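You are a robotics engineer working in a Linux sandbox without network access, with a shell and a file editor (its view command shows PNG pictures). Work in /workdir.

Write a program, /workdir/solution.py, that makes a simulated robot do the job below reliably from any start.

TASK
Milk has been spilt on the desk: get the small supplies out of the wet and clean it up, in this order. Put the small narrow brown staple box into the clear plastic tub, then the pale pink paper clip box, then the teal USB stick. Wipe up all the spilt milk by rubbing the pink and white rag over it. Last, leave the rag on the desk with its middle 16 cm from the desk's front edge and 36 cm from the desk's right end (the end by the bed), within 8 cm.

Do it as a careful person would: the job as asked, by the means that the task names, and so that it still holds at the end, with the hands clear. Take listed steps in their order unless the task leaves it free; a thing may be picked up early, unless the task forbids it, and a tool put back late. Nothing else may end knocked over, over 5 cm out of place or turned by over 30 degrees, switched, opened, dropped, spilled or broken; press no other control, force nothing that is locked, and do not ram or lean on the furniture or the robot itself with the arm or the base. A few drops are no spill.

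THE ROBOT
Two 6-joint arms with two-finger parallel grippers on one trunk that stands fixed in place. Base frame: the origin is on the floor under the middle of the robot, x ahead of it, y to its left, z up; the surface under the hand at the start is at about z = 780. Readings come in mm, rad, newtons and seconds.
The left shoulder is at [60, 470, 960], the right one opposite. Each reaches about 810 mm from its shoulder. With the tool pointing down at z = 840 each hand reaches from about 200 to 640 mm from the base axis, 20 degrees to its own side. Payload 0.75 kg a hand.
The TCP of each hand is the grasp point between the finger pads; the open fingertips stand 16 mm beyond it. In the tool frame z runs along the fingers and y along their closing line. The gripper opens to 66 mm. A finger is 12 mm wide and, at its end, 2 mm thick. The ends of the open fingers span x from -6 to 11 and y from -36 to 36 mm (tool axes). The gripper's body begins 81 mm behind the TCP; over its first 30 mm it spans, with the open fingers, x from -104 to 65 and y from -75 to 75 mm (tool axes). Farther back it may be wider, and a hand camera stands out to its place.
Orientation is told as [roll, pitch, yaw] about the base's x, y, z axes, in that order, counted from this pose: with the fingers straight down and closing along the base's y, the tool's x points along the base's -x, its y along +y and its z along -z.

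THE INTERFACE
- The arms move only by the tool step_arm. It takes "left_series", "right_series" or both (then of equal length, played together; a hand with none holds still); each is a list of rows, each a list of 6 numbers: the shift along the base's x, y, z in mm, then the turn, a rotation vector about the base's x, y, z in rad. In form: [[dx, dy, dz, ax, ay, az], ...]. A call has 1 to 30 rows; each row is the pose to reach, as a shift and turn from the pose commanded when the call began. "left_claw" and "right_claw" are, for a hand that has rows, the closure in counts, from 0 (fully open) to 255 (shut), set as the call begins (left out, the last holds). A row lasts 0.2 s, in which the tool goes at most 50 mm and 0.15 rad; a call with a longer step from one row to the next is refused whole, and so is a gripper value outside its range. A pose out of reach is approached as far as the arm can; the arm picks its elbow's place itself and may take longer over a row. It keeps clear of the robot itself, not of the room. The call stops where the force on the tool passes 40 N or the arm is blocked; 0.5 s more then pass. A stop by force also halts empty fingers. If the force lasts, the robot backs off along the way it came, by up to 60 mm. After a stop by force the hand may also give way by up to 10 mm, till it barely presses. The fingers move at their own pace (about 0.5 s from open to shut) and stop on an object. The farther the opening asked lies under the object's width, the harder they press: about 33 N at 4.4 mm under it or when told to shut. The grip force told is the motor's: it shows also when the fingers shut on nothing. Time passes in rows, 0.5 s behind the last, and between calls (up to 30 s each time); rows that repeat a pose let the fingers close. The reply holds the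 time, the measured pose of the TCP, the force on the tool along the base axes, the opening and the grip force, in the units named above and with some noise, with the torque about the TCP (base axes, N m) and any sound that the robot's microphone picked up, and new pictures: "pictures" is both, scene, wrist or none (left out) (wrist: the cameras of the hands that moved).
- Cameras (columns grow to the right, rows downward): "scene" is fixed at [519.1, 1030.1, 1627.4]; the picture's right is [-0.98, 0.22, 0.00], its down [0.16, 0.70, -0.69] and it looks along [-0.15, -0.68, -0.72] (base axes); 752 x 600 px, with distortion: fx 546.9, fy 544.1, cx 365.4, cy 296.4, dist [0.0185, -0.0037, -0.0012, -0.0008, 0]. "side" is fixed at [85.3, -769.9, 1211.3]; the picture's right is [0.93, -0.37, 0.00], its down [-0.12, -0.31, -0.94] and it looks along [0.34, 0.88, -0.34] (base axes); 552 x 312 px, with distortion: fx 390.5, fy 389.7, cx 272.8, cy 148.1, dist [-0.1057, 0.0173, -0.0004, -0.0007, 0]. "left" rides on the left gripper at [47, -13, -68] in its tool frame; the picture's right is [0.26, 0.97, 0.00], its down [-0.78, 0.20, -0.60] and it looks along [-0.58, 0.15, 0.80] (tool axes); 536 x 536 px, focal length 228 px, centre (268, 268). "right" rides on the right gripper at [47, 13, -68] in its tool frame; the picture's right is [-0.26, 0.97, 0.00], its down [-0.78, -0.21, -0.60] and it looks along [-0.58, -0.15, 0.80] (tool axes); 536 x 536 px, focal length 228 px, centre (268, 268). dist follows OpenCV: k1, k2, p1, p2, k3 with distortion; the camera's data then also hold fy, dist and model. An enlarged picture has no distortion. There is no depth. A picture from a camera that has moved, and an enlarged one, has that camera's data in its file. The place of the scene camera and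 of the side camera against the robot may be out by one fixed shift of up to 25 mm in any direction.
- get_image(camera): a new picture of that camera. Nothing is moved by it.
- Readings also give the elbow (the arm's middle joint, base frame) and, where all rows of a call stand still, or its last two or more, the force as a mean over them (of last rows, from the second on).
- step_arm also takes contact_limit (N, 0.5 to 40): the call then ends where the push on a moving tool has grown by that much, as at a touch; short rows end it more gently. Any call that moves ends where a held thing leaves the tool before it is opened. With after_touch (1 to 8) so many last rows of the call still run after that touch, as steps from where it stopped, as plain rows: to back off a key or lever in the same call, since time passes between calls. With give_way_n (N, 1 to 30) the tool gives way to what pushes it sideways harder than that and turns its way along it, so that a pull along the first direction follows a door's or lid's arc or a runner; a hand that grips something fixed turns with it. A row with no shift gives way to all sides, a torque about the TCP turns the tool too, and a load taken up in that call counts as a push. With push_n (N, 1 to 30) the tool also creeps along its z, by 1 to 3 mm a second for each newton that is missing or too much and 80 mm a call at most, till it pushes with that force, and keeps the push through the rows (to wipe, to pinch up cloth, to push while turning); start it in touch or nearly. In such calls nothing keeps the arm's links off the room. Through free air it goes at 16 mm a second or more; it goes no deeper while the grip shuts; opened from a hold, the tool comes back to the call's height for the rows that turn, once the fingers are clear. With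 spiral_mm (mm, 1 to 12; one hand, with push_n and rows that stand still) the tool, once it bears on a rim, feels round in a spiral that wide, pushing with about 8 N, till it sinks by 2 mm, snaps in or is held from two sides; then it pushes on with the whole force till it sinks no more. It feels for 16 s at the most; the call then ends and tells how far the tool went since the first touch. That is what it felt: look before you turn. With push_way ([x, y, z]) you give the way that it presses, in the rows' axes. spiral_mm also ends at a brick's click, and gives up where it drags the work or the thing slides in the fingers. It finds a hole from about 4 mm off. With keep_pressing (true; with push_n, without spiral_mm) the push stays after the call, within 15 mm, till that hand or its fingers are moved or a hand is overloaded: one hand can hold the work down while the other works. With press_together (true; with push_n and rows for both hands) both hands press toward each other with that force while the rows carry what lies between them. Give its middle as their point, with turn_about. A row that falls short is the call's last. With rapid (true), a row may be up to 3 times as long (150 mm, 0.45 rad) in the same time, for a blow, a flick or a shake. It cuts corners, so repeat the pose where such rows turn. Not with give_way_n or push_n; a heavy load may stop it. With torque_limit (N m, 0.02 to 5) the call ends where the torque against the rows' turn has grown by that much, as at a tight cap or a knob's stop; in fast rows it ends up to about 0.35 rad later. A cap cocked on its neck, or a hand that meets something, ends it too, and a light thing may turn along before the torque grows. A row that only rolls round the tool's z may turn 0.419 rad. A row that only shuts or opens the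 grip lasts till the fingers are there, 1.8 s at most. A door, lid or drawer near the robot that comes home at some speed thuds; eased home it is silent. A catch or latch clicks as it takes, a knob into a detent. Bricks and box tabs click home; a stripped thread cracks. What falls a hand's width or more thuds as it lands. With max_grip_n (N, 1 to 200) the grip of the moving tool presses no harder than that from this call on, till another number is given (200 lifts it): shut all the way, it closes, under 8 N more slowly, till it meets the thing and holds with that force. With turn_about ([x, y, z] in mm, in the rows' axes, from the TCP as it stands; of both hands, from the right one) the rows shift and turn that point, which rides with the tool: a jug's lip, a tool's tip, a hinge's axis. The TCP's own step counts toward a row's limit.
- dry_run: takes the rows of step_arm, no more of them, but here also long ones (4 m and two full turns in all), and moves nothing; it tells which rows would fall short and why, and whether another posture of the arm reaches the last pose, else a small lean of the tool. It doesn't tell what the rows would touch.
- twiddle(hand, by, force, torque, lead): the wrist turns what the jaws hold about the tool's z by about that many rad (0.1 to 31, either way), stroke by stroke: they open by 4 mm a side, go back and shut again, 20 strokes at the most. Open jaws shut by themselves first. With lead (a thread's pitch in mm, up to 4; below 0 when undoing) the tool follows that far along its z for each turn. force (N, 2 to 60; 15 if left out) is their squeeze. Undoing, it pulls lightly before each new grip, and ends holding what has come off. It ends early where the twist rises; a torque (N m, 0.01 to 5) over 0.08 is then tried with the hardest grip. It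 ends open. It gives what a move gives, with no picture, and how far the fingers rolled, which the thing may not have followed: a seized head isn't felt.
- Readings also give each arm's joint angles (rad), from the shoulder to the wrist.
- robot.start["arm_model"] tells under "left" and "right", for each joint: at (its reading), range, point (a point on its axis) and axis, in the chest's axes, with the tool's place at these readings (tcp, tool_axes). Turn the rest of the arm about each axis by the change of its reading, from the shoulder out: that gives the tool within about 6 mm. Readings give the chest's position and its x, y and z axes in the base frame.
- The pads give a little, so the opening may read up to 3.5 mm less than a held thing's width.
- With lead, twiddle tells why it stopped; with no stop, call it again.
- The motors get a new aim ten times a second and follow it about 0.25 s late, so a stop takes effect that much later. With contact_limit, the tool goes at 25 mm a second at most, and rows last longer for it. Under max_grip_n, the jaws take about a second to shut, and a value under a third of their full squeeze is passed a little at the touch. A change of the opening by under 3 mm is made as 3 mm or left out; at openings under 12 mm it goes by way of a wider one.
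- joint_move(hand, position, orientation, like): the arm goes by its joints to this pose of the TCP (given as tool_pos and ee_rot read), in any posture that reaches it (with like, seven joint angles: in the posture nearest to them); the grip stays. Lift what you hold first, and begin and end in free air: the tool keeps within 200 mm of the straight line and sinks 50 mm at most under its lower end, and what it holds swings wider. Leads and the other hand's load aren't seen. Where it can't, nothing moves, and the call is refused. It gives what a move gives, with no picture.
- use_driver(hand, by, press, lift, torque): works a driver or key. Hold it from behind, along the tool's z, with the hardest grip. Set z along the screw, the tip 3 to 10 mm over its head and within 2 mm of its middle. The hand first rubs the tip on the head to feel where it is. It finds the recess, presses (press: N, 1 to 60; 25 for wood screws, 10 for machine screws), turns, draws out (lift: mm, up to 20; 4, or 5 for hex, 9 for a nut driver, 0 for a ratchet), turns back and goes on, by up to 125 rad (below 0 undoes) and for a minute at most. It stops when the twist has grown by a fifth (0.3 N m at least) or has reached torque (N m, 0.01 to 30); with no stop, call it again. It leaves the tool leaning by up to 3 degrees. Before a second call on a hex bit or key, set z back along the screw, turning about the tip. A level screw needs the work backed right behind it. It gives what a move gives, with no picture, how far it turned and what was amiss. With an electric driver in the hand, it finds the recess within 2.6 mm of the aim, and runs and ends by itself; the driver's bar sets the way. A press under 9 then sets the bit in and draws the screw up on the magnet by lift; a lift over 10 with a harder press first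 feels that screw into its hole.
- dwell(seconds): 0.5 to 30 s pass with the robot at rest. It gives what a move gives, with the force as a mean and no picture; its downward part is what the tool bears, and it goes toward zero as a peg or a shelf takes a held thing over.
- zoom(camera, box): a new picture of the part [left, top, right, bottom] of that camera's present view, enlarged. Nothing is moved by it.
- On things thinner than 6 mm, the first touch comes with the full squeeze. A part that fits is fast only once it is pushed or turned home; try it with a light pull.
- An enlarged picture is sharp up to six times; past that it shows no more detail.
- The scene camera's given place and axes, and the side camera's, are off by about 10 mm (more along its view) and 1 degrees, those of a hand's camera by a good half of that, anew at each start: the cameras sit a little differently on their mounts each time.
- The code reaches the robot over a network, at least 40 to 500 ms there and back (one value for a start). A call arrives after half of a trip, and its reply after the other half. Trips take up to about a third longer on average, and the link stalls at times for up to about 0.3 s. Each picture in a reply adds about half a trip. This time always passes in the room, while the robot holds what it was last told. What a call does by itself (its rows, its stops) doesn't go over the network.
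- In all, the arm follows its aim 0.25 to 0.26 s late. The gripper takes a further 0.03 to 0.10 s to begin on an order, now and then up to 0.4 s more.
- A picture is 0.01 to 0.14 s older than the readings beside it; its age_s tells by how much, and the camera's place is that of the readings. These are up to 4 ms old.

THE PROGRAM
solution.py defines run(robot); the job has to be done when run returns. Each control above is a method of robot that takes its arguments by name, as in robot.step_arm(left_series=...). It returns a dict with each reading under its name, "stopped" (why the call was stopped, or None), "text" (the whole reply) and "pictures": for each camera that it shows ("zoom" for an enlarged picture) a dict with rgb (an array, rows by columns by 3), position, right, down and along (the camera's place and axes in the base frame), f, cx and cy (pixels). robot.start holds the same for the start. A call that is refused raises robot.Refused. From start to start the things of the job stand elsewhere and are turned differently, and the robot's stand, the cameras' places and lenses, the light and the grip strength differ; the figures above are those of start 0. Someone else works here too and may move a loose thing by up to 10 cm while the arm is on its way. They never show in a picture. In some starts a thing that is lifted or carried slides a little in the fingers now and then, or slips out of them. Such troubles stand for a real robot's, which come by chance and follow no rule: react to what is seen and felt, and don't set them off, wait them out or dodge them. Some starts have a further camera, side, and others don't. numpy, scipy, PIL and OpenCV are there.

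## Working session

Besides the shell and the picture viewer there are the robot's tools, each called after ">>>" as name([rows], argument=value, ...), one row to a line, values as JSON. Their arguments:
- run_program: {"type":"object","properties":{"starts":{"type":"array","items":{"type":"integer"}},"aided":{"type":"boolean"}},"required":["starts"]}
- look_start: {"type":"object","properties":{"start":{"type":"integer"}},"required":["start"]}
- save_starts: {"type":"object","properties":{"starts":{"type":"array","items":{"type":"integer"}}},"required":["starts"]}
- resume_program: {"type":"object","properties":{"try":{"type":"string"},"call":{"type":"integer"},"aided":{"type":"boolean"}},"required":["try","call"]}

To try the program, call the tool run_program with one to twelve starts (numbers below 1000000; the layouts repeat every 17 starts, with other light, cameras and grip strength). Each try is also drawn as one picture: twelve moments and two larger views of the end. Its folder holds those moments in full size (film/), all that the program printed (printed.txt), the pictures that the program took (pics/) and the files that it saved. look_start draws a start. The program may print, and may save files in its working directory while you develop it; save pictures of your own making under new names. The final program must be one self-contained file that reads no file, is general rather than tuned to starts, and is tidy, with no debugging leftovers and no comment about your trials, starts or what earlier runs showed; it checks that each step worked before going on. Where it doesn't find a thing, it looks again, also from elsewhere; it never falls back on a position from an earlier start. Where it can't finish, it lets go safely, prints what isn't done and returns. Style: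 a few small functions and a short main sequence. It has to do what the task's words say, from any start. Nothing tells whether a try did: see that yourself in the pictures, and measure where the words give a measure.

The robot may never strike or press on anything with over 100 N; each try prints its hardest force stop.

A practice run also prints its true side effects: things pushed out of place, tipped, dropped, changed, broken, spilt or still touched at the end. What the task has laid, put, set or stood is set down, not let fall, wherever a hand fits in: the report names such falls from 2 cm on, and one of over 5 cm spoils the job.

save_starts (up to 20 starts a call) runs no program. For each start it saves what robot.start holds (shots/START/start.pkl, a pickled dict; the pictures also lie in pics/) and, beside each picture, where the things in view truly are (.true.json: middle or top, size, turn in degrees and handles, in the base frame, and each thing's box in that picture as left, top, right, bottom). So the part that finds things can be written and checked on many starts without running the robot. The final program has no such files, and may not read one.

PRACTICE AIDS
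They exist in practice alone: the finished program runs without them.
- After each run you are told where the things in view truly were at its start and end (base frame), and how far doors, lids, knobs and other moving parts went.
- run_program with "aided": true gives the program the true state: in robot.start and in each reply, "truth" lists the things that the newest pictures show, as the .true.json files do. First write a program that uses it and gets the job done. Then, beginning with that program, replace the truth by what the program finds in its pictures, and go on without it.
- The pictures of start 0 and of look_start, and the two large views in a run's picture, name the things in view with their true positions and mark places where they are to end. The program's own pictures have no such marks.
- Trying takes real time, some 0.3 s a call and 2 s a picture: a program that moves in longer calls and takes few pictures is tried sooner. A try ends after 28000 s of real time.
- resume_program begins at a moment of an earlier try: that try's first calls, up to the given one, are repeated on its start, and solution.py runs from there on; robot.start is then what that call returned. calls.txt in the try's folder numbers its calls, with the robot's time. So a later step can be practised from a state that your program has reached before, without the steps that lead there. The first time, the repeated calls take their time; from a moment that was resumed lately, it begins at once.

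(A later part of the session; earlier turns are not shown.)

>>> run_program(starts=[306,307,308,309,310,311])

```text
start 306: the program ran to its end; ended at 355 s after 196 calls; force stops 0; side effects: none; picture: runs/021_start306/film.png
truly, at the start (base frame, mm): staple box middle [412.0, -21.0, 793.0], turned 178.0 degrees; clear tub middle [365.0, 274.0, 810.0], turned -57.0 degrees; paper clip box middle [284.0, 57.0, 791.0], turned 12.0 degrees; usb stick middle [275.0, -51.0, 784.0], turned -90.0 degrees; pink rag middle [569.0, -317.0, 788.0], its own corners [[487.0, -251.0, 781.0], [535.0, -373.0, 781.0], [646.0, -392.0, 785.0], [647.0, -240.0, 781.0]], 46% lying open; front desk strip top [355.0, 235.0, 780.0], turned -90.0 degrees; lower blue folder cover middle [674.0, -63.0, 796.0], turned to -0.0 degrees (shut 0.0, open 178.0); lower blue folder middle [673.0, -63.0, 794.0], turned -86.0 degrees; upper blue folder cover middle [689.0, -56.0, 801.0], turned to -0.0 degrees (shut 0.0, open 178.0); upper blue folder middle [688.0, -56.0, 799.0], turned -86.0 degrees; left key middle [735.0, -248.0, 796.0], slid to -0.0 (shut 0.0, open 3.0); down key middle [735.0, -267.0, 796.0], slid to -0.0 (shut 0.0, open 3.0); right key middle [735.0, -286.0, 796.0], slid to -0.0 (shut 0.0, open 3.0); keyboard cord middle [738.0, -180.0, 789.0]; number pad zero key middle [735.0, -319.0, 796.0], slid to -0.0 (shut 0.0, open 3.0); number pad dot key middle [735.0, -347.0, 796.0], slid to -0.0 (shut 0.0, open 3.0)
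truly, at the end (base frame, mm): staple box middle [329.0, 254.0, 797.0], turned 126.0 degrees; clear tub middle [366.0, 277.0, 810.0], turned -55.0 degrees; paper clip box middle [358.0, 281.0, 795.0], turned 32.0 degrees; usb stick middle [400.0, 299.0, 788.0], turned -135.0 degrees; pink rag middle [388.0, -69.0, 794.0], its own corners [[380.0, -86.0, 781.0], [369.0, -105.0, 781.0], [414.0, -73.0, 781.0], [373.0, -19.0, 782.0]], 21% lying open; front desk strip top [355.0, 235.0, 780.0], turned -90.0 degrees; lower blue folder cover middle [674.0, -63.0, 796.0], turned to -0.0 degrees (shut 0.0, open 178.0); lower blue folder middle [673.0, -63.0, 794.0], turned -86.0 degrees; upper blue folder cover middle [689.0, -56.0, 801.0], turned to -0.0 degrees (shut 0.0, open 178.0); upper blue folder middle [688.0, -56.0, 799.0], turned -86.0 degrees; bottom paper sheet middle [688.0, 13.0, 805.0], its own corners [[576.0, 103.0, 794.0], [589.0, -92.0, 795.0], [800.0, -78.0, 816.0], [786.0, 118.0, 815.0]], 100% lying open; top paper sheet middle [689.0, 14.0, 806.0], its own corners [[574.0, 101.0, 794.0], [594.0, -94.0, 796.0], [804.0, -72.0, 817.0], [783.0, 123.0, 815.0]], 100% lying open; middle paper sheet middle [690.0, 15.0, 806.0], its own corners [[572.0, 98.0, 794.0], [598.0, -96.0, 797.0], [808.0, -67.0, 817.0], [781.0, 127.0, 815.0]], 100% lying open; video lead middle [657.0, 54.0, 784.0]; yellow folder cover middle [721.0, -53.0, 807.0], turned to -0.0 degrees (shut 0.0, open 178.0); yellow folder middle [720.0, -53.0, 805.0], turned -84.0 degrees
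truly, parts that move: lower blue folder cover turns from 0 (shut) to 178 (open) degrees: -0 at the start, -0 to -0 on the way, -0 at the end; upper blue folder cover turns from 0 (shut) to 178 (open) degrees: -0 at the start, -0 to -0 on the way, -0 at the end; left key slides from 0 (shut) to 3 (open) mm: -0 at the start, -0 to -0 on the way, -0 at the end; down key slides from 0 (shut) to 3 (open) mm: -0 at the start, -0 to -0 on the way, -0 at the end; right key slides from 0 (shut) to 3 (open) mm: -0 at the start, -0 to -0 on the way, -0 at the end; number pad zero key slides from 0 (shut) to 3 (open) mm: -0 at the start, -0 to -0 on the way, -0 at the end; number pad dot key slides from 0 (shut) to 3 (open) mm: -0 at the start, -0 to -0 on the way, -0 at the end; yellow folder cover turns from 0 (shut) to 178 (open) degrees: -0 at the start, -0 to -0 on the way, -0 at the end

start 307: the program ran to its end; ended at 436 s after 213 calls; force stops 0; side effects: none; picture: runs/021_start307/film.png
truly, at the start (base frame, mm): staple box middle [452.0, -63.0, 793.0], turned 159.0 degrees; clear tub middle [351.0, 370.0, 810.0], turned -6.0 degrees; paper clip box middle [380.0, 120.0, 791.0], turned -41.0 degrees; usb stick middle [275.0, -1.0, 784.0], turned -90.0 degrees; pink rag middle [569.0, -267.0, 788.0], its own corners [[487.0, -201.0, 781.0], [535.0, -323.0, 781.0], [646.0, -342.0, 785.0], [647.0, -190.0, 781.0]], 46% lying open; front desk strip top [355.0, 285.0, 780.0], turned -90.0 degrees; near power lead middle [586.0, 303.0, 786.0]; crumpled plastic bag middle [596.0, 288.0, 784.0], its own corners [[509.0, 391.0, 787.0], [519.0, 202.0, 780.0], [680.0, 184.0, 781.0], [678.0, 383.0, 780.0]], 80% lying open; near lead plug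 middle [609.0, 283.0, 800.0], turned 35.0 degrees; video lead middle [657.0, 104.0, 784.0]; bottom paper sheet middle [688.0, 63.0, 805.0], its own corners [[576.0, 153.0, 794.0], [589.0, -42.0, 795.0], [800.0, -28.0, 816.0], [786.0, 168.0, 815.0]], 100% lying open; top paper sheet middle [689.0, 64.0, 806.0], its own corners [[574.0, 151.0, 794.0], [594.0, -44.0, 796.0], [804.0, -22.0, 817.0], [783.0, 173.0, 815.0]], 100% lying open; middle paper sheet middle [690.0, 65.0, 806.0], its own corners [[572.0, 148.0, 794.0], [598.0, -46.0, 797.0], [808.0, -17.0, 817.0], [781.0, 177.0, 815.0]], 100% lying open; near video lead plug middle [687.0, 231.0, 788.0], turned 172.0 degrees; near lead connector middle [654.0, 318.0, 789.0], turned -174.0 degrees; lower blue folder cover middle [674.0, -13.0, 796.0], turned to -0.0 degrees (shut 0.0, open 178.0)
truly, at the end (base frame, mm): staple box middle [338.0, 332.0, 797.0], turned -5.0 degrees; clear tub middle [350.0, 374.0, 810.0], turned -5.0 degrees; paper clip box middle [341.0, 370.0, 795.0], turned 85.0 degrees; usb stick middle [354.0, 415.0, 788.0], turned -151.0 degrees; pink rag middle [380.0, -25.0, 793.0], its own corners [[385.0, -16.0, 781.0], [346.0, -43.0, 781.0], [443.0, -29.0, 781.0], [395.0, 24.0, 782.0]], 24% lying open; front desk strip top [355.0, 285.0, 780.0], turned -90.0 degrees; lower blue folder cover middle [674.0, -13.0, 796.0], turned to -0.0 degrees (shut 0.0, open 178.0); lower blue folder middle [673.0, -13.0, 794.0], turned -86.0 degrees; upper blue folder cover middle [689.0, -6.0, 801.0], turned to -0.0 degrees (shut 0.0, open 178.0); upper blue folder middle [688.0, -6.0, 799.0], turned -86.0 degrees; near power lead middle [586.0, 303.0, 786.0]; bottom paper sheet middle [688.0, 63.0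, 805.0], its own corners [[576.0, 153.0, 794.0], [589.0, -42.0, 795.0], [800.0, -28.0, 816.0], [786.0, 168.0, 815.0]], 100% lying open; top paper sheet middle [689.0, 64.0, 806.0], its own corners [[574.0, 151.0, 794.0], [594.0, -44.0, 796.0], [804.0, -22.0, 817.0], [783.0, 173.0, 815.0]], 100% lying open; middle paper sheet middle [690.0, 65.0, 806.0], its own corners [[572.0, 148.0, 794.0], [598.0, -46.0, 797.0], [808.0, -17.0, 817.0], [781.0, 177.0, 815.0]], 100% lying open; video lead middle [657.0, 104.0, 784.0]; crumpled plastic bag middle [596.0, 288.0, 784.0], its own corners [[509.0, 391.0, 787.0], [519.0, 202.0, 780.0], [680.0, 184.0, 781.0], [678.0, 383.0, 780.0]], 80% lying open
truly, parts that move: lower blue folder cover turns from 0 (shut) to 178 (open) degrees: -0 at the start, -0 to -0 on the way, -0 at the end; socket one switch turns from -11 (shut) to 11 (open) degrees: -11 at the start, -11 to -11 on the way, -11 at the end; upper blue folder cover turns from 0 (shut) to 178 (open) degrees: -0 at the start, -0 to -0 on the way, -0 at the end; right ctrl key slides from 0 (shut) to 3 (open) mm: -0 at the start, -0 to -0 on the way, -0 at the end; yellow folder cover turns from 0 (shut) to 178 (open) degrees: -0 at the start, -0 to -0 on the way, -0 at the end; left key slides from 0 (shut) to 3 (open) mm: -0 at the start, -0 to -0 on the way, -0 at the end; down key slides from 0 (shut) to 3 (open) mm: -0 at the start, -0 to -0 on the way, -0 at the end; number pad dot key slides from 0 (shut) to 3 (open) mm: -0 at the start, -0 to -0 on the way, -0 at the end

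start 308: the program ran to its end; ended at 362 s after 183 calls; force stops 0; side effects: none; picture: runs/021_start308/film.png
truly, at the start (base frame, mm): staple box middle [447.0, 120.0, 793.0], turned 60.0 degrees; clear tub middle [310.0, 304.0, 810.0], turned -172.0 degrees; paper clip box middle [246.0, 112.0, 791.0], turned -73.0 degrees; usb stick middle [275.0, -1.0, 784.0], turned -90.0 degrees; pink rag middle [569.0, -267.0, 788.0], its own corners [[487.0, -201.0, 781.0], [535.0, -323.0, 781.0], [646.0, -342.0, 785.0], [647.0, -190.0, 781.0]], 46% lying open; front desk strip top [355.0, 285.0, 780.0], turned -90.0 degrees; near power lead middle [586.0, 304.0, 786.0]; crumpled plastic bag middle [596.0, 288.0, 784.0], its own corners [[509.0, 391.0, 787.0], [519.0, 202.0, 780.0], [680.0, 184.0, 781.0], [678.0, 384.0, 780.0]], 80% lying open; near lead plug middle [609.0, 283.0, 800.0], turned 35.0 degrees
truly, at the end (base frame, mm): staple box middle [310.0, 264.0, 797.0], turned -176.0 degrees; clear tub middle [307.0, 308.0, 810.0], turned -172.0 degrees; paper clip box middle [303.0, 300.0, 795.0], turned -86.0 degrees; usb stick middle [308.0, 349.0, 788.0], turned -113.0 degrees; pink rag middle [388.0, -23.0, 793.0], its own corners [[372.0, -24.0, 790.0], [362.0, -95.0, 781.0], [463.0, -62.0, 783.0], [399.0, 19.0, 781.0]], 26% lying open; front desk strip top [355.0, 285.0, 780.0], turned -90.0 degrees; lower blue folder cover middle [674.0, -12.0, 796.0], turned to -0.0 degrees (shut 0.0, open 178.0); lower blue folder middle [673.0, -13.0, 794.0], turned -86.0 degrees; near power lead middle [586.0, 304.0, 786.0]; upper blue folder cover middle [689.0, -5.0, 801.0], turned to -0.0 degrees (shut 0.0, open 178.0); upper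 blue folder middle [688.0, -6.0, 799.0], turned -86.0 degrees; bottom paper sheet middle [688.0, 63.0, 805.0], its own corners [[576.0, 154.0, 794.0], [589.0, -42.0, 795.0], [800.0, -28.0, 816.0], [786.0, 168.0, 815.0]], 100% lying open; top paper sheet middle [689.0, 65.0, 806.0], its own corners [[574.0, 151.0, 794.0], [594.0, -44.0, 796.0], [804.0, -22.0, 817.0], [783.0, 173.0, 815.0]], 100% lying open; middle paper sheet middle [690.0, 65.0, 806.0], its own corners [[572.0, 148.0, 794.0], [598.0, -46.0, 797.0], [808.0, -17.0, 817.0], [781.0, 177.0, 815.0]], 100% lying open; crumpled plastic bag middle [596.0, 288.0, 784.0], its own corners [[509.0, 391.0, 787.0], [519.0, 202.0, 780.0], [680.0, 184.0, 781.0], [678.0, 384.0, 780.0]], 80% lying open; video lead middle [657.0, 104.0, 784.0]
truly, parts that move: socket one switch turns from -11 (shut) to 11 (open) degrees: -11 at the start, -11 to -11 on the way, -11 at the end; lower blue folder cover turns from 0 (shut) to 178 (open) degrees: -0 at the start, -0 to -0 on the way, -0 at the end; upper blue folder cover turns from 0 (shut) to 178 (open) degrees: -0 at the start, -0 to -0 on the way, -0 at the end; yellow folder cover turns from 0 (shut) to 178 (open) degrees: -0 at the start, -0 to -0 on the way, -0 at the end; left key slides from 0 (shut) to 3 (open) mm: -0 at the start, -0 to -0 on the way, -0 at the end; down key slides from 0 (shut) to 3 (open) mm: -0 at the start, -0 to -0 on the way, -0 at the end; number pad dot key slides from 0 (shut) to 3 (open) mm: -0 at the start, -0 to -0 on the way, -0 at the end; number pad zero key slides from 0 (shut) to 3 (open) mm: -0 at the start, -0 to -0 on the way, -0 at the end

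start 309: the program ran to its end; ended at 325 s after 179 calls; force stops 0; side effects: none; picture: runs/021_start309/film.png
truly, at the start (base frame, mm): staple box middle [357.0, 2.0, 793.0], turned -171.0 degrees; clear tub middle [309.0, 257.0, 810.0], turned 89.0 degrees; paper clip box middle [323.0, 90.0, 791.0], turned 109.0 degrees; usb stick middle [275.0, -1.0, 784.0], turned -90.0 degrees; pink rag middle [569.0, -267.0, 788.0], its own corners [[487.0, -201.0, 781.0], [535.0, -323.0, 781.0], [646.0, -342.0, 785.0], [647.0, -190.0, 781.0]], 46% lying open; front desk strip top [355.0, 285.0, 780.0], turned -90.0 degrees
truly, at the end (base frame, mm): staple box middle [251.0, 261.0, 797.0], turned 91.0 degrees; clear tub middle [303.0, 260.0, 810.0], turned 90.0 degrees; paper clip box middle [289.0, 260.0, 795.0], turned 1.0 degrees; usb stick middle [333.0, 250.0, 788.0], turned -178.0 degrees; pink rag middle [379.0, -22.0, 793.0], its own corners [[386.0, -23.0, 781.0], [329.0, -69.0, 781.0], [433.0, -44.0, 781.0], [381.0, 30.0, 781.0]], 26% lying open; front desk strip top [355.0, 285.0, 780.0], turned -90.0 degrees; lower blue folder cover middle [674.0, -12.0, 796.0], turned to -0.0 degrees (shut 0.0, open 178.0); near power lead middle [586.0, 304.0, 786.0]; lower blue folder middle [673.0, -13.0, 794.0], turned -86.0 degrees; upper blue folder cover middle [689.0, -5.0, 801.0], turned to -0.0 degrees (shut 0.0, open 178.0); upper blue folder middle [688.0, -6.0, 799.0], turned -86.0 degrees; crumpled plastic bag middle [596.0, 288.0, 784.0], its own corners [[509.0, 391.0, 787.0], [519.0, 202.0, 780.0], [680.0, 184.0, 781.0], [678.0, 384.0, 780.0]], 80% lying open; bottom paper sheet middle [688.0, 63.0, 805.0], its own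 corners [[576.0, 154.0, 794.0], [589.0, -42.0, 795.0], [800.0, -28.0, 816.0], [786.0, 168.0, 815.0]], 100% lying open; top paper sheet middle [689.0, 65.0, 806.0], its own corners [[574.0, 151.0, 794.0], [594.0, -44.0, 796.0], [804.0, -22.0, 817.0], [783.0, 173.0, 815.0]], 100% lying open; middle paper sheet middle [690.0, 65.0, 806.0], its own corners [[572.0, 148.0, 794.0], [598.0, -46.0, 797.0], [808.0, -17.0, 817.0], [781.0, 177.0, 815.0]], 100% lying open; near lead plug middle [609.0, 283.0, 800.0], turned 35.0 degrees
truly, parts that move: socket one switch turns from -11 (shut) to 11 (open) degrees: -11 at the start, -11 to -11 on the way, -11 at the end; lower blue folder cover turns from 0 (shut) to 178 (open) degrees: -0 at the start, -0 to -0 on the way, -0 at the end; upper blue folder cover turns from 0 (shut) to 178 (open) degrees: -0 at the start, -0 to -0 on the way, -0 at the end; yellow folder cover turns from 0 (shut) to 178 (open) degrees: -0 at the start, -0 to -0 on the way, -0 at the end; down key slides from 0 (shut) to 3 (open) mm: -0 at the start, -0 to -0 on the way, -0 at the end; left key slides from 0 (shut) to 3 (open) mm: -0 at the start, -0 to -0 on the way, -0 at the end; number pad dot key slides from 0 (shut) to 3 (open) mm: -0 at the start, -0 to -0 on the way, -0 at the end; number pad zero key slides from 0 (shut) to 3 (open) mm: -0 at the start, -0 to -0 on the way, -0 at the end

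start 310: the program ran to its end; ended at 400 s after 220 calls; force stops 0; side effects: none; picture: runs/021_start310/film.png
truly, at the start (base frame, mm): staple box middle [420.0, -24.0, 793.0], turned 75.0 degrees; clear tub middle [387.0, 366.0, 810.0], turned 101.0 degrees; paper clip box middle [420.0, 126.0, 791.0], turned 155.0 degrees; usb stick middle [325.0, -1.0, 784.0], turned -90.0 degrees; pink rag middle [619.0, -267.0, 788.0], its own corners [[537.0, -201.0, 781.0], [585.0, -323.0, 781.0], [696.0, -342.0, 785.0], [697.0, -190.0, 781.0]], 46% lying open; front desk strip top [405.0, 285.0, 780.0], turned -90.0 degrees; near power lead middle [636.0, 304.0, 786.0]; crumpled plastic bag middle [646.0, 288.0, 784.0], its own corners [[559.0, 391.0, 787.0], [569.0, 202.0, 780.0], [730.0, 184.0, 781.0], [728.0, 384.0, 780.0]], 80% lying open; near lead plug middle [659.0, 283.0, 800.0], turned 35.0 degrees; near lead connector middle [704.0, 318.0, 789.0], turned -174.0 degrees; video lead middle [707.0, 104.0, 784.0]; near video lead plug middle [737.0, 231.0, 788.0], turned 172.0 degrees; small bubble wrap scrap middle [715.0, 345.0, 798.0], its own corners [[661.0, 360.0, 790.0], [696.0, 292.0, 809.0], [768.0, 331.0, 787.0], [731.0, 398.0, 783.0]], 95% lying open; top paper sheet middle [739.0, 65.0, 806.0], its own corners [[624.0, 151.0, 794.0], [644.0, -44.0, 796.0], [854.0, -22.0, 817.0], [833.0, 173.0, 815.0]], 100% lying open; bottom paper sheet middle [738.0, 63.0, 805.0], its own corners [[626.0, 154.0, 794.0], [639.0, -42.0, 795.0], [850.0, -28.0, 816.0], [836.0, 168.0, 815.0]], 100% lying open; middle paper sheet middle [740.0, 65.0, 806.0], its own corners [[622.0, 148.0, 794.0], [648.0, -46.0, 797.0], [858.0, -17.0, 817.0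], [831.0, 177.0, 815.0]], 100% lying open
truly, at the end (base frame, mm): staple box middle [336.0, 359.0, 797.0], turned 99.0 degrees; clear tub middle [382.0, 364.0, 810.0], turned 100.0 degrees; paper clip box middle [375.0, 363.0, 795.0], turned -170.0 degrees; usb stick middle [420.0, 360.0, 788.0], turned -127.0 degrees; pink rag middle [418.0, -25.0, 792.0], its own corners [[423.0, -20.0, 781.0], [379.0, -84.0, 783.0], [430.0, -19.0, 781.0], [403.0, 27.0, 781.0]], 25% lying open; front desk strip top [405.0, 285.0, 780.0], turned -90.0 degrees; lower blue folder cover middle [724.0, -12.0, 796.0], turned to -0.0 degrees (shut 0.0, open 178.0); lower blue folder middle [723.0, -13.0, 794.0], turned -86.0 degrees
truly, parts that move: lower blue folder cover turns from 0 (shut) to 178 (open) degrees: -0 at the start, -0 to -0 on the way, -0 at the end; upper blue folder cover turns from 0 (shut) to 178 (open) degrees: -0 at the start, -0 to -0 on the way, -0 at the end; yellow folder cover turns from 0 (shut) to 178 (open) degrees: -0 at the start, -0 to -0 on the way, -0 at the end; right ctrl key slides from 0 (shut) to 3 (open) mm: -0 at the start, -0 to -0 on the way, -0 at the end; number pad dot key slides from 0 (shut) to 3 (open) mm: -0 at the start, -0 to -0 on the way, -0 at the end; number pad zero key slides from 0 (shut) to 3 (open) mm: -0 at the start, -0 to -0 on the way, -0 at the end; number pad enter key slides from 0 (shut) to 3 (open) mm: -0 at the start, -0 to -0 on the way, -0 at the end; right key slides from 0 (shut) to 3 (open) mm: -0 at the start, -0 to -0 on the way, -0 at the end

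start 311: the program ran to its end; ended at 400 s after 208 calls; force stops 0; side effects: none; picture: runs/021_start311/film.png
truly, at the start (base frame, mm): staple box middle [452.0, -22.0, 793.0], turned 47.0 degrees; clear tub middle [382.0, 189.0, 810.0], turned -101.0 degrees; paper clip box middle [334.0, -35.0, 791.0], turned 159.0 degrees; usb stick middle [275.0, -1.0, 784.0], turned -90.0 degrees; pink rag middle [569.0, -267.0, 788.0], its own corners [[487.0, -201.0, 781.0], [535.0, -323.0, 781.0], [646.0, -342.0, 785.0], [647.0, -190.0, 781.0]], 46% lying open; front desk strip top [355.0, 285.0, 780.0], turned -90.0 degrees; lower blue folder cover middle [674.0, -12.0, 796.0], turned to -0.0 degrees (shut 0.0, open 178.0); lower blue folder middle [673.0, -13.0, 794.0], turned -86.0 degrees
truly, at the end (base frame, mm): staple box middle [402.0, 189.0, 797.0], turned 81.0 degrees; clear tub middle [365.0, 194.0, 810.0], turned -100.0 degrees; paper clip box middle [371.0, 194.0, 795.0], turned 172.0 degrees; usb stick middle [322.0, 196.0, 788.0], turned -4.0 degrees; pink rag middle [391.0, -20.0, 792.0], its own corners [[378.0, -7.0, 781.0], [382.0, -71.0, 783.0], [451.0, -59.0, 781.0], [392.0, 22.0, 782.0]], 29% lying open; front desk strip top [355.0, 285.0, 780.0], turned -90.0 degrees; near power lead middle [586.0, 304.0, 786.0]; lower blue folder cover middle [674.0, -12.0, 796.0], turned to -0.0 degrees (shut 0.0, open 178.0); lower blue folder middle [673.0, -13.0, 794.0], turned -86.0 degrees; upper blue folder cover middle [689.0, -5.0, 801.0], turned to -0.0 degrees (shut 0.0, open 178.0); upper blue folder middle [688.0, -6.0, 799.0], turned -86.0 degrees; crumpled plastic bag middle [596.0, 288.0, 784.0], its own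 corners [[509.0, 391.0, 787.0], [519.0, 202.0, 780.0], [680.0, 184.0, 781.0], [678.0, 384.0, 780.0]], 80% lying open; bottom paper sheet middle [688.0, 63.0, 805.0], its own corners [[576.0, 154.0, 794.0], [589.0, -42.0, 795.0], [800.0, -28.0, 816.0], [786.0, 168.0, 815.0]], 100% lying open; top paper sheet middle [689.0, 65.0, 806.0], its own corners [[574.0, 151.0, 794.0], [594.0, -44.0, 796.0], [804.0, -22.0, 817.0], [783.0, 173.0, 815.0]], 100% lying open; near lead plug middle [609.0, 283.0, 800.0], turned 35.0 degrees; middle paper sheet middle [690.0, 65.0, 806.0], its own corners [[572.0, 148.0, 794.0], [598.0, -46.0, 797.0], [808.0, -17.0, 817.0], [781.0, 177.0, 815.0]], 100% lying open
truly, parts that move: lower blue folder cover turns from 0 (shut) to 178 (open) degrees: -0 at the start, -0 to -0 on the way, -0 at the end; socket one switch turns from -11 (shut) to 11 (open) degrees: -11 at the start, -11 to -11 on the way, -11 at the end; upper blue folder cover turns from 0 (shut) to 178 (open) degrees: -0 at the start, -0 to -0 on the way, -0 at the end; right ctrl key slides from 0 (shut) to 3 (open) mm: -0 at the start, -0 to -0 on the way, -0 at the end; yellow folder cover turns from 0 (shut) to 178 (open) degrees: -0 at the start, -0 to -0 on the way, -0 at the end; left key slides from 0 (shut) to 3 (open) mm: -0 at the start, -0 to -0 on the way, -0 at the end; number pad dot key slides from 0 (shut) to 3 (open) mm: -0 at the start, -0 to -0 on the way, -0 at the end; number pad zero key slides from 0 (shut) to 3 (open) mm: -0 at the start, -0 to -0 on the way, -0 at the end
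```

```bash
cd /workdir && cat runs/021_start*/printed.txt; python3 dev/judge.py 021
```

```text
021_start306 film on dark cloth after each pass: 57% 2% 2%
021_start307 film on dark cloth after each pass: 13% 0% 0%
021_start308 film on dark cloth after each pass: 17% 0% 0%
021_start309 film on dark cloth after each pass: 34% 1% 0%
021_start310 film on dark cloth after each pass: 8% 0% 0%
021_start311 film on dark cloth after each pass: 26% 0% 0%
```

View /workdir/view/a.png

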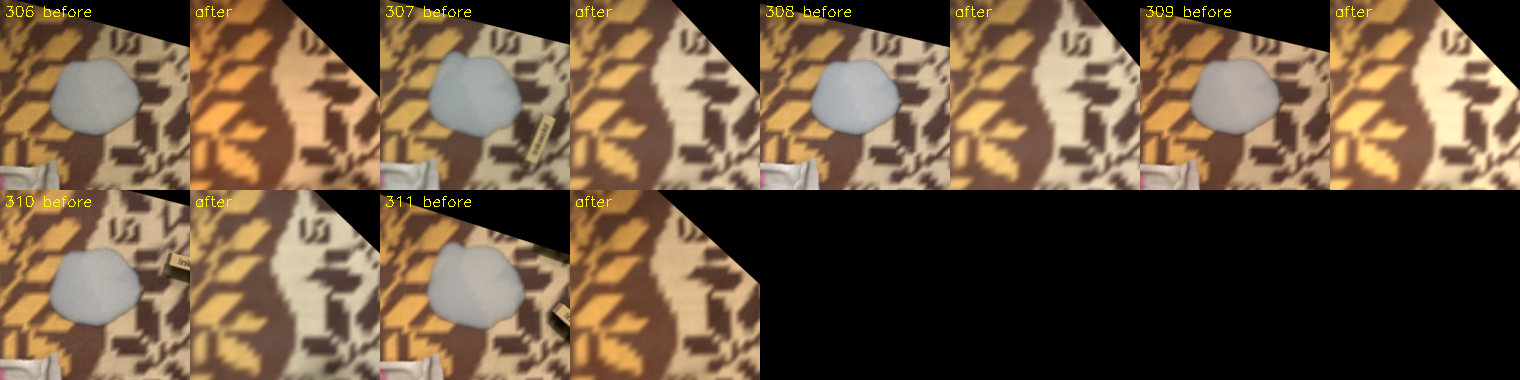

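View /workdir/runs/021_start311/film.png

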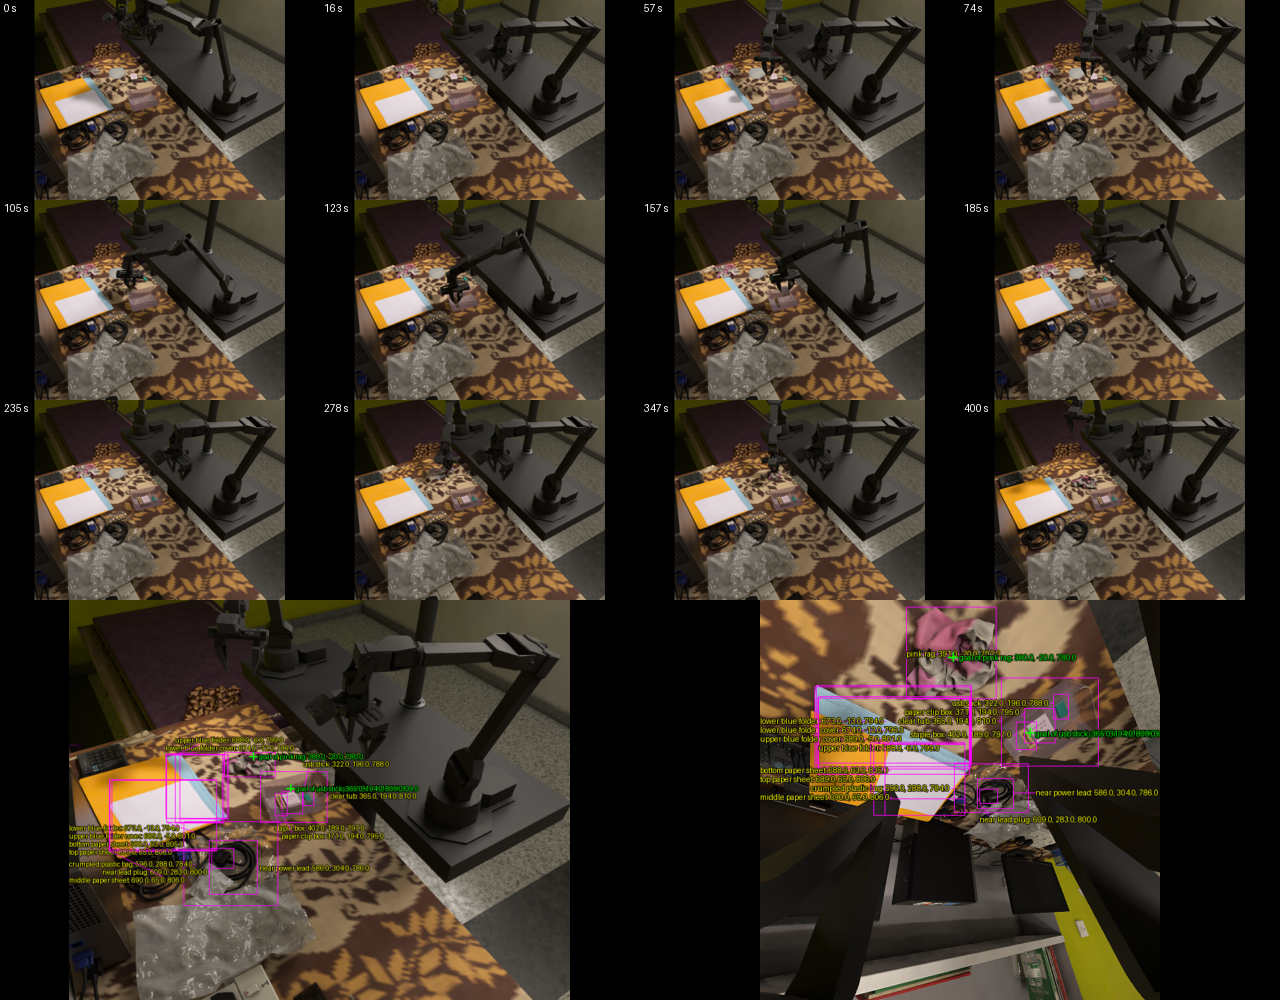

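>>> run_program(starts=[312,313,314,315,316])

```text
start 312: the program ran to its end; ended at 356 s after 221 calls; force stops 0; side effects: none; picture: runs/022_start312/film.png
truly, at the start (base frame, mm): staple box middle [453.0, -65.0, 793.0], turned -117.0 degrees; clear tub middle [418.0, 359.0, 810.0], turned 5.0 degrees; paper clip box middle [343.0, 45.0, 791.0], turned 17.0 degrees; usb stick middle [275.0, -1.0, 784.0], turned -90.0 degrees; pink rag middle [569.0, -267.0, 788.0], its own corners [[487.0, -201.0, 781.0], [535.0, -323.0, 781.0], [646.0, -342.0, 785.0], [647.0, -190.0, 781.0]], 46% lying open; front desk strip top [355.0, 285.0, 780.0], turned -90.0 degrees; lower blue folder cover middle [674.0, -12.0, 796.0], turned to -0.0 degrees (shut 0.0, open 178.0); lower blue folder middle [673.0, -13.0, 794.0], turned -86.0 degrees
truly, at the end (base frame, mm): staple box middle [420.0, 323.0, 797.0], turned 5.0 degrees; clear tub middle [416.0, 364.0, 810.0], turned 5.0 degrees; paper clip box middle [413.0, 358.0, 795.0], turned 94.0 degrees; usb stick middle [417.0, 407.0, 788.0], turned -101.0 degrees; pink rag middle [389.0, -27.0, 793.0], its own corners [[408.0, -16.0, 785.0], [372.0, -75.0, 786.0], [408.0, -30.0, 781.0], [383.0, 14.0, 781.0]], 23% lying open; front desk strip top [355.0, 285.0, 780.0], turned -90.0 degrees; near power lead middle [586.0, 304.0, 786.0]; lower blue folder cover middle [674.0, -12.0, 796.0], turned to -0.0 degrees (shut 0.0, open 178.0); lower blue folder middle [673.0, -13.0, 794.0], turned -86.0 degrees; crumpled plastic bag middle [596.0, 288.0, 784.0], its own corners [[509.0, 391.0, 787.0], [519.0, 202.0, 780.0], [680.0, 184.0, 781.0], [678.0, 384.0, 780.0]], 80% lying open;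 upper blue folder cover middle [689.0, -5.0, 801.0], turned to -0.0 degrees (shut 0.0, open 178.0); upper blue folder middle [688.0, -6.0, 799.0], turned -86.0 degrees; near lead plug middle [609.0, 283.0, 800.0], turned 35.0 degrees; bottom paper sheet middle [688.0, 63.0, 805.0], its own corners [[576.0, 154.0, 794.0], [589.0, -42.0, 795.0], [800.0, -28.0, 816.0], [786.0, 168.0, 815.0]], 100% lying open; top paper sheet middle [689.0, 65.0, 806.0], its own corners [[574.0, 151.0, 794.0], [594.0, -44.0, 796.0], [804.0, -22.0, 817.0], [783.0, 173.0, 815.0]], 100% lying open; middle paper sheet middle [690.0, 65.0, 806.0], its own corners [[572.0, 148.0, 794.0], [598.0, -46.0, 797.0], [808.0, -17.0, 817.0], [781.0, 177.0, 815.0]], 100% lying open
truly, parts that move: lower blue folder cover turns from 0 (shut) to 178 (open) degrees: -0 at the start, -0 to -0 on the way, -0 at the end; socket one switch turns from -11 (shut) to 11 (open) degrees: -11 at the start, -11 to -11 on the way, -11 at the end; upper blue folder cover turns from 0 (shut) to 178 (open) degrees: -0 at the start, -0 to -0 on the way, -0 at the end; right ctrl key slides from 0 (shut) to 3 (open) mm: -0 at the start, -0 to -0 on the way, -0 at the end; yellow folder cover turns from 0 (shut) to 178 (open) degrees: -0 at the start, -0 to -0 on the way, -0 at the end; left key slides from 0 (shut) to 3 (open) mm: -0 at the start, -0 to -0 on the way, -0 at the end; number pad dot key slides from 0 (shut) to 3 (open) mm: -0 at the start, -0 to -0 on the way, -0 at the end; number pad zero key slides from 0 (shut) to 3 (open) mm: -0 at the start, -0 to -0 on the way, -0 at the end

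start 313: the program ran to its end; ended at 320 s after 182 calls; force stops 0; side effects: none; picture: runs/022_start313/film.png
truly, at the start (base frame, mm): staple box middle [403.0, 170.0, 793.0], turned 58.0 degrees; clear tub middle [359.0, 324.0, 810.0], turned 49.0 degrees; paper clip box middle [243.0, 169.0, 791.0], turned 140.0 degrees; usb stick middle [275.0, 49.0, 784.0], turned -90.0 degrees; pink rag middle [569.0, -217.0, 788.0], its own corners [[487.0, -151.0, 781.0], [535.0, -273.0, 781.0], [646.0, -292.0, 785.0], [647.0, -140.0, 781.0]], 46% lying open; front desk strip top [355.0, 335.0, 780.0], turned -90.0 degrees
truly, at the end (base frame, mm): staple box middle [371.0, 300.0, 797.0], turned -133.0 degrees; clear tub middle [349.0, 330.0, 810.0], turned 49.0 degrees; paper clip box middle [345.0, 318.0, 795.0], turned -48.0 degrees; usb stick middle [319.0, 362.0, 788.0], turned -106.0 degrees; pink rag middle [392.0, 22.0, 791.0], its own corners [[397.0, 35.0, 781.0], [382.0, -4.0, 781.0], [430.0, -2.0, 781.0], [405.0, 64.0, 781.0]], 22% lying open; front desk strip top [355.0, 335.0, 780.0], turned -90.0 degrees; lower blue folder cover middle [674.0, 38.0, 796.0], turned to -0.0 degrees (shut 0.0, open 178.0); lower blue folder middle [673.0, 37.0, 794.0], turned -86.0 degrees; video lead middle [657.0, 154.0, 784.0]; bottom paper sheet middle [688.0, 113.0, 805.0], its own corners [[576.0, 204.0, 794.0], [589.0, 8.0, 795.0], [800.0, 22.0, 816.0], [786.0, 218.0, 815.0]], 100% lying open; top paper sheet middle [689.0, 115.0, 806.0], its own corners [[574.0, 201.0, 794.0], [594.0, 6.0, 796.0], [804.0, 28.0, 817.0], [783.0, 223.0, 815.0]], 100% lying open; upper blue folder cover middle [689.0, 45.0, 801.0], turned to -0.0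 degrees (shut 0.0, open 178.0); middle paper sheet middle [690.0, 115.0, 806.0], its own corners [[572.0, 198.0, 794.0], [598.0, 4.0, 797.0], [808.0, 33.0, 817.0], [781.0, 227.0, 815.0]], 100% lying open; upper blue folder middle [688.0, 44.0, 799.0], turned -86.0 degrees; yellow folder cover middle [721.0, 47.0, 807.0], turned to -0.0 degrees (shut 0.0, open 178.0); yellow folder middle [720.0, 47.0, 805.0], turned -84.0 degrees
truly, parts that move: lower blue folder cover turns from 0 (shut) to 178 (open) degrees: -0 at the start, -0 to -0 on the way, -0 at the end; upper blue folder cover turns from 0 (shut) to 178 (open) degrees: -0 at the start, -0 to -0 on the way, -0 at the end; left key slides from 0 (shut) to 3 (open) mm: -0 at the start, -0 to -0 on the way, -0 at the end; right ctrl key slides from 0 (shut) to 3 (open) mm: -0 at the start, -0 to -0 on the way, -0 at the end; down key slides from 0 (shut) to 3 (open) mm: -0 at the start, -0 to -0 on the way, -0 at the end; right key slides from 0 (shut) to 3 (open) mm: -0 at the start, -0 to -0 on the way, -0 at the end; number pad zero key slides from 0 (shut) to 3 (open) mm: -0 at the start, -0 to -0 on the way, -0 at the end; number pad dot key slides from 0 (shut) to 3 (open) mm: -0 at the start, -0 to -0 on the way, -0 at the end

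start 314: the program ran to its end; ended at 376 s after 218 calls; force stops 0; side effects: none; picture: runs/022_start314/film.png
truly, at the start (base frame, mm): staple box middle [412.0, -30.0, 793.0], turned 179.0 degrees; clear tub middle [360.0, 196.0, 810.0], turned -108.0 degrees; paper clip box middle [318.0, 37.0, 791.0], turned 114.0 degrees; usb stick middle [325.0, -51.0, 784.0], turned -90.0 degrees; pink rag middle [619.0, -317.0, 788.0], its own corners [[537.0, -251.0, 781.0], [585.0, -373.0, 781.0], [696.0, -392.0, 785.0], [697.0, -240.0, 781.0]], 46% lying open; front desk strip top [405.0, 235.0, 780.0], turned -90.0 degrees; near power lead middle [636.0, 254.0, 786.0]; crumpled plastic bag middle [646.0, 238.0, 784.0], its own corners [[559.0, 341.0, 787.0], [569.0, 152.0, 780.0], [730.0, 134.0, 781.0], [728.0, 334.0, 780.0]], 80% lying open; near lead plug middle [659.0, 233.0, 800.0], turned 35.0 degrees; video lead middle [707.0, 54.0, 784.0]
truly, at the end (base frame, mm): staple box middle [386.0, 193.0, 797.0], turned -107.0 degrees; clear tub middle [346.0, 203.0, 810.0], turned -106.0 degrees; paper clip box middle [354.0, 202.0, 795.0], turned -19.0 degrees; usb stick middle [302.0, 205.0, 788.0], turned -3.0 degrees; pink rag middle [418.0, -79.0, 792.0], its own corners [[402.0, -86.0, 781.0], [403.0, -106.0, 781.0], [475.0, -108.0, 783.0], [415.0, -31.0, 781.0]], 24% lying open; front desk strip top [405.0, 235.0, 780.0], turned -90.0 degrees; lower blue folder cover middle [724.0, -62.0, 796.0], turned to -0.0 degrees (shut 0.0, open 178.0); lower blue folder middle [723.0, -63.0, 794.0], turned -86.0 degrees; upper blue folder cover middle [739.0, -55.0, 801.0], turned to -0.0 degrees (shut 0.0, open 178.0); upper blue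 folder middle [738.0, -56.0, 799.0], turned -86.0 degrees; bottom paper sheet middle [738.0, 13.0, 805.0], its own corners [[626.0, 104.0, 794.0], [639.0, -92.0, 795.0], [850.0, -78.0, 816.0], [836.0, 118.0, 815.0]], 100% lying open; top paper sheet middle [739.0, 15.0, 806.0], its own corners [[624.0, 101.0, 794.0], [644.0, -94.0, 796.0], [854.0, -72.0, 817.0], [833.0, 123.0, 815.0]], 100% lying open; middle paper sheet middle [740.0, 15.0, 806.0], its own corners [[622.0, 98.0, 794.0], [648.0, -96.0, 797.0], [858.0, -67.0, 817.0], [831.0, 127.0, 815.0]], 100% lying open; video lead middle [707.0, 54.0, 784.0]
truly, parts that move: socket one switch turns from -11 (shut) to 11 (open) degrees: -11 at the start, -11 to -11 on the way, -11 at the end; lower blue folder cover turns from 0 (shut) to 178 (open) degrees: -0 at the start, -0 to -0 on the way, -0 at the end; upper blue folder cover turns from 0 (shut) to 178 (open) degrees: -0 at the start, -0 to -0 on the way, -0 at the end; yellow folder cover turns from 0 (shut) to 178 (open) degrees: -0 at the start, -0 to -0 on the way, -0 at the end; number pad zero key slides from 0 (shut) to 3 (open) mm: -0 at the start, -0 to -0 on the way, -0 at the end; number pad dot key slides from 0 (shut) to 3 (open) mm: -0 at the start, -0 to -0 on the way, -0 at the end; right key slides from 0 (shut) to 3 (open) mm: -0 at the start, -0 to -0 on the way, -0 at the end; down key slides from 0 (shut) to 3 (open) mm: -0 at the start, -0 to -0 on the way, -0 at the end

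start 315: the program ran to its end; ended at 310 s after 180 calls; force stops 0; side effects: none; picture: runs/022_start315/film.png
truly, at the start (base frame, mm): staple box middle [409.0, 92.0, 793.0], turned 161.0 degrees; clear tub middle [349.0, 266.0, 810.0], turned 165.0 degrees; paper clip box middle [310.0, 95.0, 791.0], turned -143.0 degrees; usb stick middle [275.0, -1.0, 784.0], turned -90.0 degrees; pink rag middle [569.0, -267.0, 788.0], its own corners [[487.0, -201.0, 781.0], [535.0, -323.0, 781.0], [646.0, -342.0, 785.0], [647.0, -190.0, 781.0]], 46% lying open; front desk strip top [355.0, 285.0, 780.0], turned -90.0 degrees; near power lead middle [586.0, 304.0, 786.0]; crumpled plastic bag middle [596.0, 288.0, 784.0], its own corners [[509.0, 391.0, 787.0], [519.0, 202.0, 780.0], [680.0, 184.0, 781.0], [678.0, 384.0, 780.0]], 80% lying open; near lead plug middle [609.0, 283.0, 800.0], turned 35.0 degrees; video lead middle [657.0, 104.0, 784.0]; bottom paper sheet middle [688.0, 63.0, 805.0], its own corners [[576.0, 154.0, 794.0], [589.0, -42.0, 795.0], [800.0, -28.0, 816.0], [786.0, 168.0, 815.0]], 100% lying open; top paper sheet middle [689.0, 65.0, 806.0], its own corners [[574.0, 151.0, 794.0], [594.0, -44.0, 796.0], [804.0, -22.0, 817.0], [783.0, 173.0, 815.0]], 100% lying open; middle paper sheet middle [690.0, 65.0, 806.0], its own corners [[572.0, 148.0, 794.0], [598.0, -46.0, 797.0], [808.0, -17.0, 817.0], [781.0, 177.0, 815.0]], 100% lying open; lower blue folder cover middle [674.0, -12.0, 796.0], turned to -0.0 degrees (shut 0.0, open 178.0); lower blue folder middle [673.0, -13.0, 794.0], turned -86.0 degrees; upper blue folder cover middle [689.0, -5.0, 801.0], turned to -0.0 degrees (shut 0.0, open 178.0)
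truly, at the end (base frame, mm): staple box middle [336.0, 236.0, 797.0], turned 164.0 degrees; clear tub middle [351.0, 275.0, 810.0], turned 165.0 degrees; paper clip box middle [349.0, 270.0, 795.0], turned -103.0 degrees; usb stick middle [371.0, 314.0, 788.0], turned -119.0 degrees; pink rag middle [385.0, -24.0, 793.0], its own corners [[402.0, -10.0, 781.0], [338.0, -75.0, 781.0], [420.0, -44.0, 781.0], [378.0, 29.0, 781.0]], 22% lying open; front desk strip top [355.0, 285.0, 780.0], turned -90.0 degrees; lower blue folder cover middle [674.0, -12.0, 796.0], turned to -0.0 degrees (shut 0.0, open 178.0); lower blue folder middle [673.0, -13.0, 794.0], turned -86.0 degrees; near power lead middle [586.0, 304.0, 786.0]; upper blue folder cover middle [689.0, -5.0, 801.0], turned to -0.0 degrees (shut 0.0, open 178.0); upper blue folder middle [688.0, -6.0, 799.0], turned -86.0 degrees; crumpled plastic bag middle [596.0, 288.0, 784.0], its own corners [[509.0, 391.0, 787.0], [519.0, 202.0, 780.0], [680.0, 184.0, 781.0], [678.0, 384.0, 780.0]], 80% lying open; bottom paper sheet middle [688.0, 63.0, 805.0], its own corners [[576.0, 154.0, 794.0], [589.0, -42.0, 795.0], [800.0, -28.0, 816.0], [786.0, 168.0, 815.0]], 100% lying open; top paper sheet middle [689.0, 65.0, 806.0], its own corners [[574.0, 151.0, 794.0], [594.0, -44.0, 796.0], [804.0, -22.0, 817.0], [783.0, 173.0, 815.0]], 100% lying open; middle paper sheet middle [690.0, 65.0, 806.0], its own corners [[572.0, 148.0, 794.0], [598.0, -46.0, 797.0], [808.0, -17.0, 817.0], [781.0, 177.0, 815.0]], 100% lying open; video lead middle [657.0, 104.0, 784.0]
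truly, parts that move: lower blue folder cover turns from 0 (shut) to 178 (open) degrees: -0 at the start, -0 to -0 on the way, -0 at the end; upper blue folder cover turns from 0 (shut) to 178 (open) degrees: -0 at the start, -0 to -0 on the way, -0 at the end; socket one switch turns from -11 (shut) to 11 (open) degrees: -11 at the start, -11 to -11 on the way, -11 at the end; yellow folder cover turns from 0 (shut) to 178 (open) degrees: -0 at the start, -0 to -0 on the way, -0 at the end; left key slides from 0 (shut) to 3 (open) mm: -0 at the start, -0 to -0 on the way, -0 at the end; down key slides from 0 (shut) to 3 (open) mm: -0 at the start, -0 to -0 on the way, -0 at the end; number pad dot key slides from 0 (shut) to 3 (open) mm: -0 at the start, -0 to -0 on the way, -0 at the end; number pad zero key slides from 0 (shut) to 3 (open) mm: -0 at the start, -0 to -0 on the way, -0 at the end

start 316: the program ran to its end; ended at 396 s after 224 calls; force stops 0; side effects: none; picture: runs/022_start316/film.png
truly, at the start (base frame, mm): staple box middle [480.0, -25.0, 793.0], turned 24.0 degrees; clear tub middle [273.0, 205.0, 810.0], turned 1.0 degrees; paper clip box middle [387.0, -21.0, 791.0], turned -134.0 degrees; usb stick middle [275.0, -51.0, 784.0], turned -90.0 degrees; pink rag middle [569.0, -317.0, 788.0], its own corners [[487.0, -251.0, 781.0], [535.0, -373.0, 781.0], [646.0, -392.0, 785.0], [647.0, -240.0, 781.0]], 46% lying open; front desk strip top [355.0, 235.0, 780.0], turned -90.0 degrees; lower blue folder cover middle [674.0, -63.0, 796.0], turned to -0.0 degrees (shut 0.0, open 178.0); lower blue folder middle [673.0, -63.0, 794.0], turned -86.0 degrees; upper blue folder cover middle [689.0, -56.0,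 801.0], turned to -0.0 degrees (shut 0.0, open 178.0); upper blue folder middle [688.0, -56.0, 799.0], turned -86.0 degrees; right ctrl key middle [735.0, -219.0, 796.0], slid to -0.0 (shut 0.0, open 3.0); left key middle [735.0, -248.0, 796.0], slid to -0.0 (shut 0.0, open 3.0); yellow folder cover middle [721.0, -53.0, 807.0], turned to -0.0 degrees (shut 0.0, open 178.0); yellow folder middle [720.0, -53.0, 805.0], turned -84.0 degrees; down key middle [735.0, -267.0, 796.0], slid to -0.0 (shut 0.0, open 3.0); keyboard cord middle [738.0, -180.0, 789.0]
truly, at the end (base frame, mm): staple box middle [269.0, 168.0, 797.0], turned -178.0 degrees; clear tub middle [272.0, 211.0, 810.0], turned 0.0 degrees; paper clip box middle [268.0, 203.0, 795.0], turned -88.0 degrees; usb stick middle [270.0, 253.0, 788.0], turned -153.0 degrees; pink rag middle [388.0, -74.0, 791.0], its own corners [[382.0, -91.0, 781.0], [399.0, -112.0, 781.0], [416.0, -78.0, 781.0], [406.0, -28.0, 781.0]], 23% lying open; front desk strip top [355.0, 235.0, 780.0], turned -90.0 degrees; lower blue folder cover middle [674.0, -63.0, 796.0], turned to -0.0 degrees (shut 0.0, open 178.0); lower blue folder middle [673.0, -63.0, 794.0], turned -86.0 degrees; upper blue folder cover middle [689.0, -56.0, 801.0], turned to -0.0 degrees (shut 0.0, open 178.0); upper blue folder middle [688.0, -56.0, 799.0], turned -86.0 degrees; bottom paper sheet middle [688.0, 13.0, 805.0], its own corners [[576.0, 103.0, 794.0], [589.0, -92.0, 795.0], [800.0, -78.0, 816.0], [786.0, 118.0, 815.0]], 100% lying open; top paper sheet middle [689.0, 14.0, 806.0], its own corners [[574.0, 101.0, 794.0], [594.0, -94.0, 796.0], [804.0, -72.0, 817.0], [783.0, 123.0, 815.0]], 100% lying open; middle paper sheet middle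 [690.0, 15.0, 806.0], its own corners [[572.0, 98.0, 794.0], [598.0, -96.0, 797.0], [808.0, -67.0, 817.0], [781.0, 127.0, 815.0]], 100% lying open; video lead middle [657.0, 54.0, 784.0]; near power lead middle [586.0, 253.0, 786.0]; yellow folder cover middle [721.0, -53.0, 807.0], turned to -0.0 degrees (shut 0.0, open 178.0)
truly, parts that move: lower blue folder cover turns from 0 (shut) to 178 (open) degrees: -0 at the start, -0 to -0 on the way, -0 at the end; upper blue folder cover turns from 0 (shut) to 178 (open) degrees: -0 at the start, -0 to -0 on the way, -0 at the end; right ctrl key slides from 0 (shut) to 3 (open) mm: -0 at the start, -0 to -0 on the way, -0 at the end; left key slides from 0 (shut) to 3 (open) mm: -0 at the start, -0 to -0 on the way, -0 at the end; yellow folder cover turns from 0 (shut) to 178 (open) degrees: -0 at the start, -0 to -0 on the way, -0 at the end; down key slides from 0 (shut) to 3 (open) mm: -0 at the start, -0 to -0 on the way, -0 at the end; socket one switch turns from -11 (shut) to 11 (open) degrees: -11 at the start, -11 to -11 on the way, -11 at the end; number pad zero key slides from 0 (shut) to 3 (open) mm: -0 at the start, -0 to -0 on the way, -0 at the end
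```

```bash
cd /workdir && md5sum solution.py runs/022_start316/solution.py && cat runs/022_start*/printed.txt; python3 dev/judge.py 022
```

```text
21c97f772ae6b60c2bf5c6ad9965002d  solution.py
21c97f772ae6b60c2bf5c6ad9965002d  runs/022_start316/solution.py
022_start312 film on dark cloth after each pass: 67% 1% 0%
022_start313 film on dark cloth after each pass: 25% 0% 0%
022_start314 film on dark cloth after each pass: 24% 0% 0%
022_start315 film on dark cloth after each pass: 61% 2% 2%
022_start316 film on dark cloth after each pass: 58% 3% 1%
```

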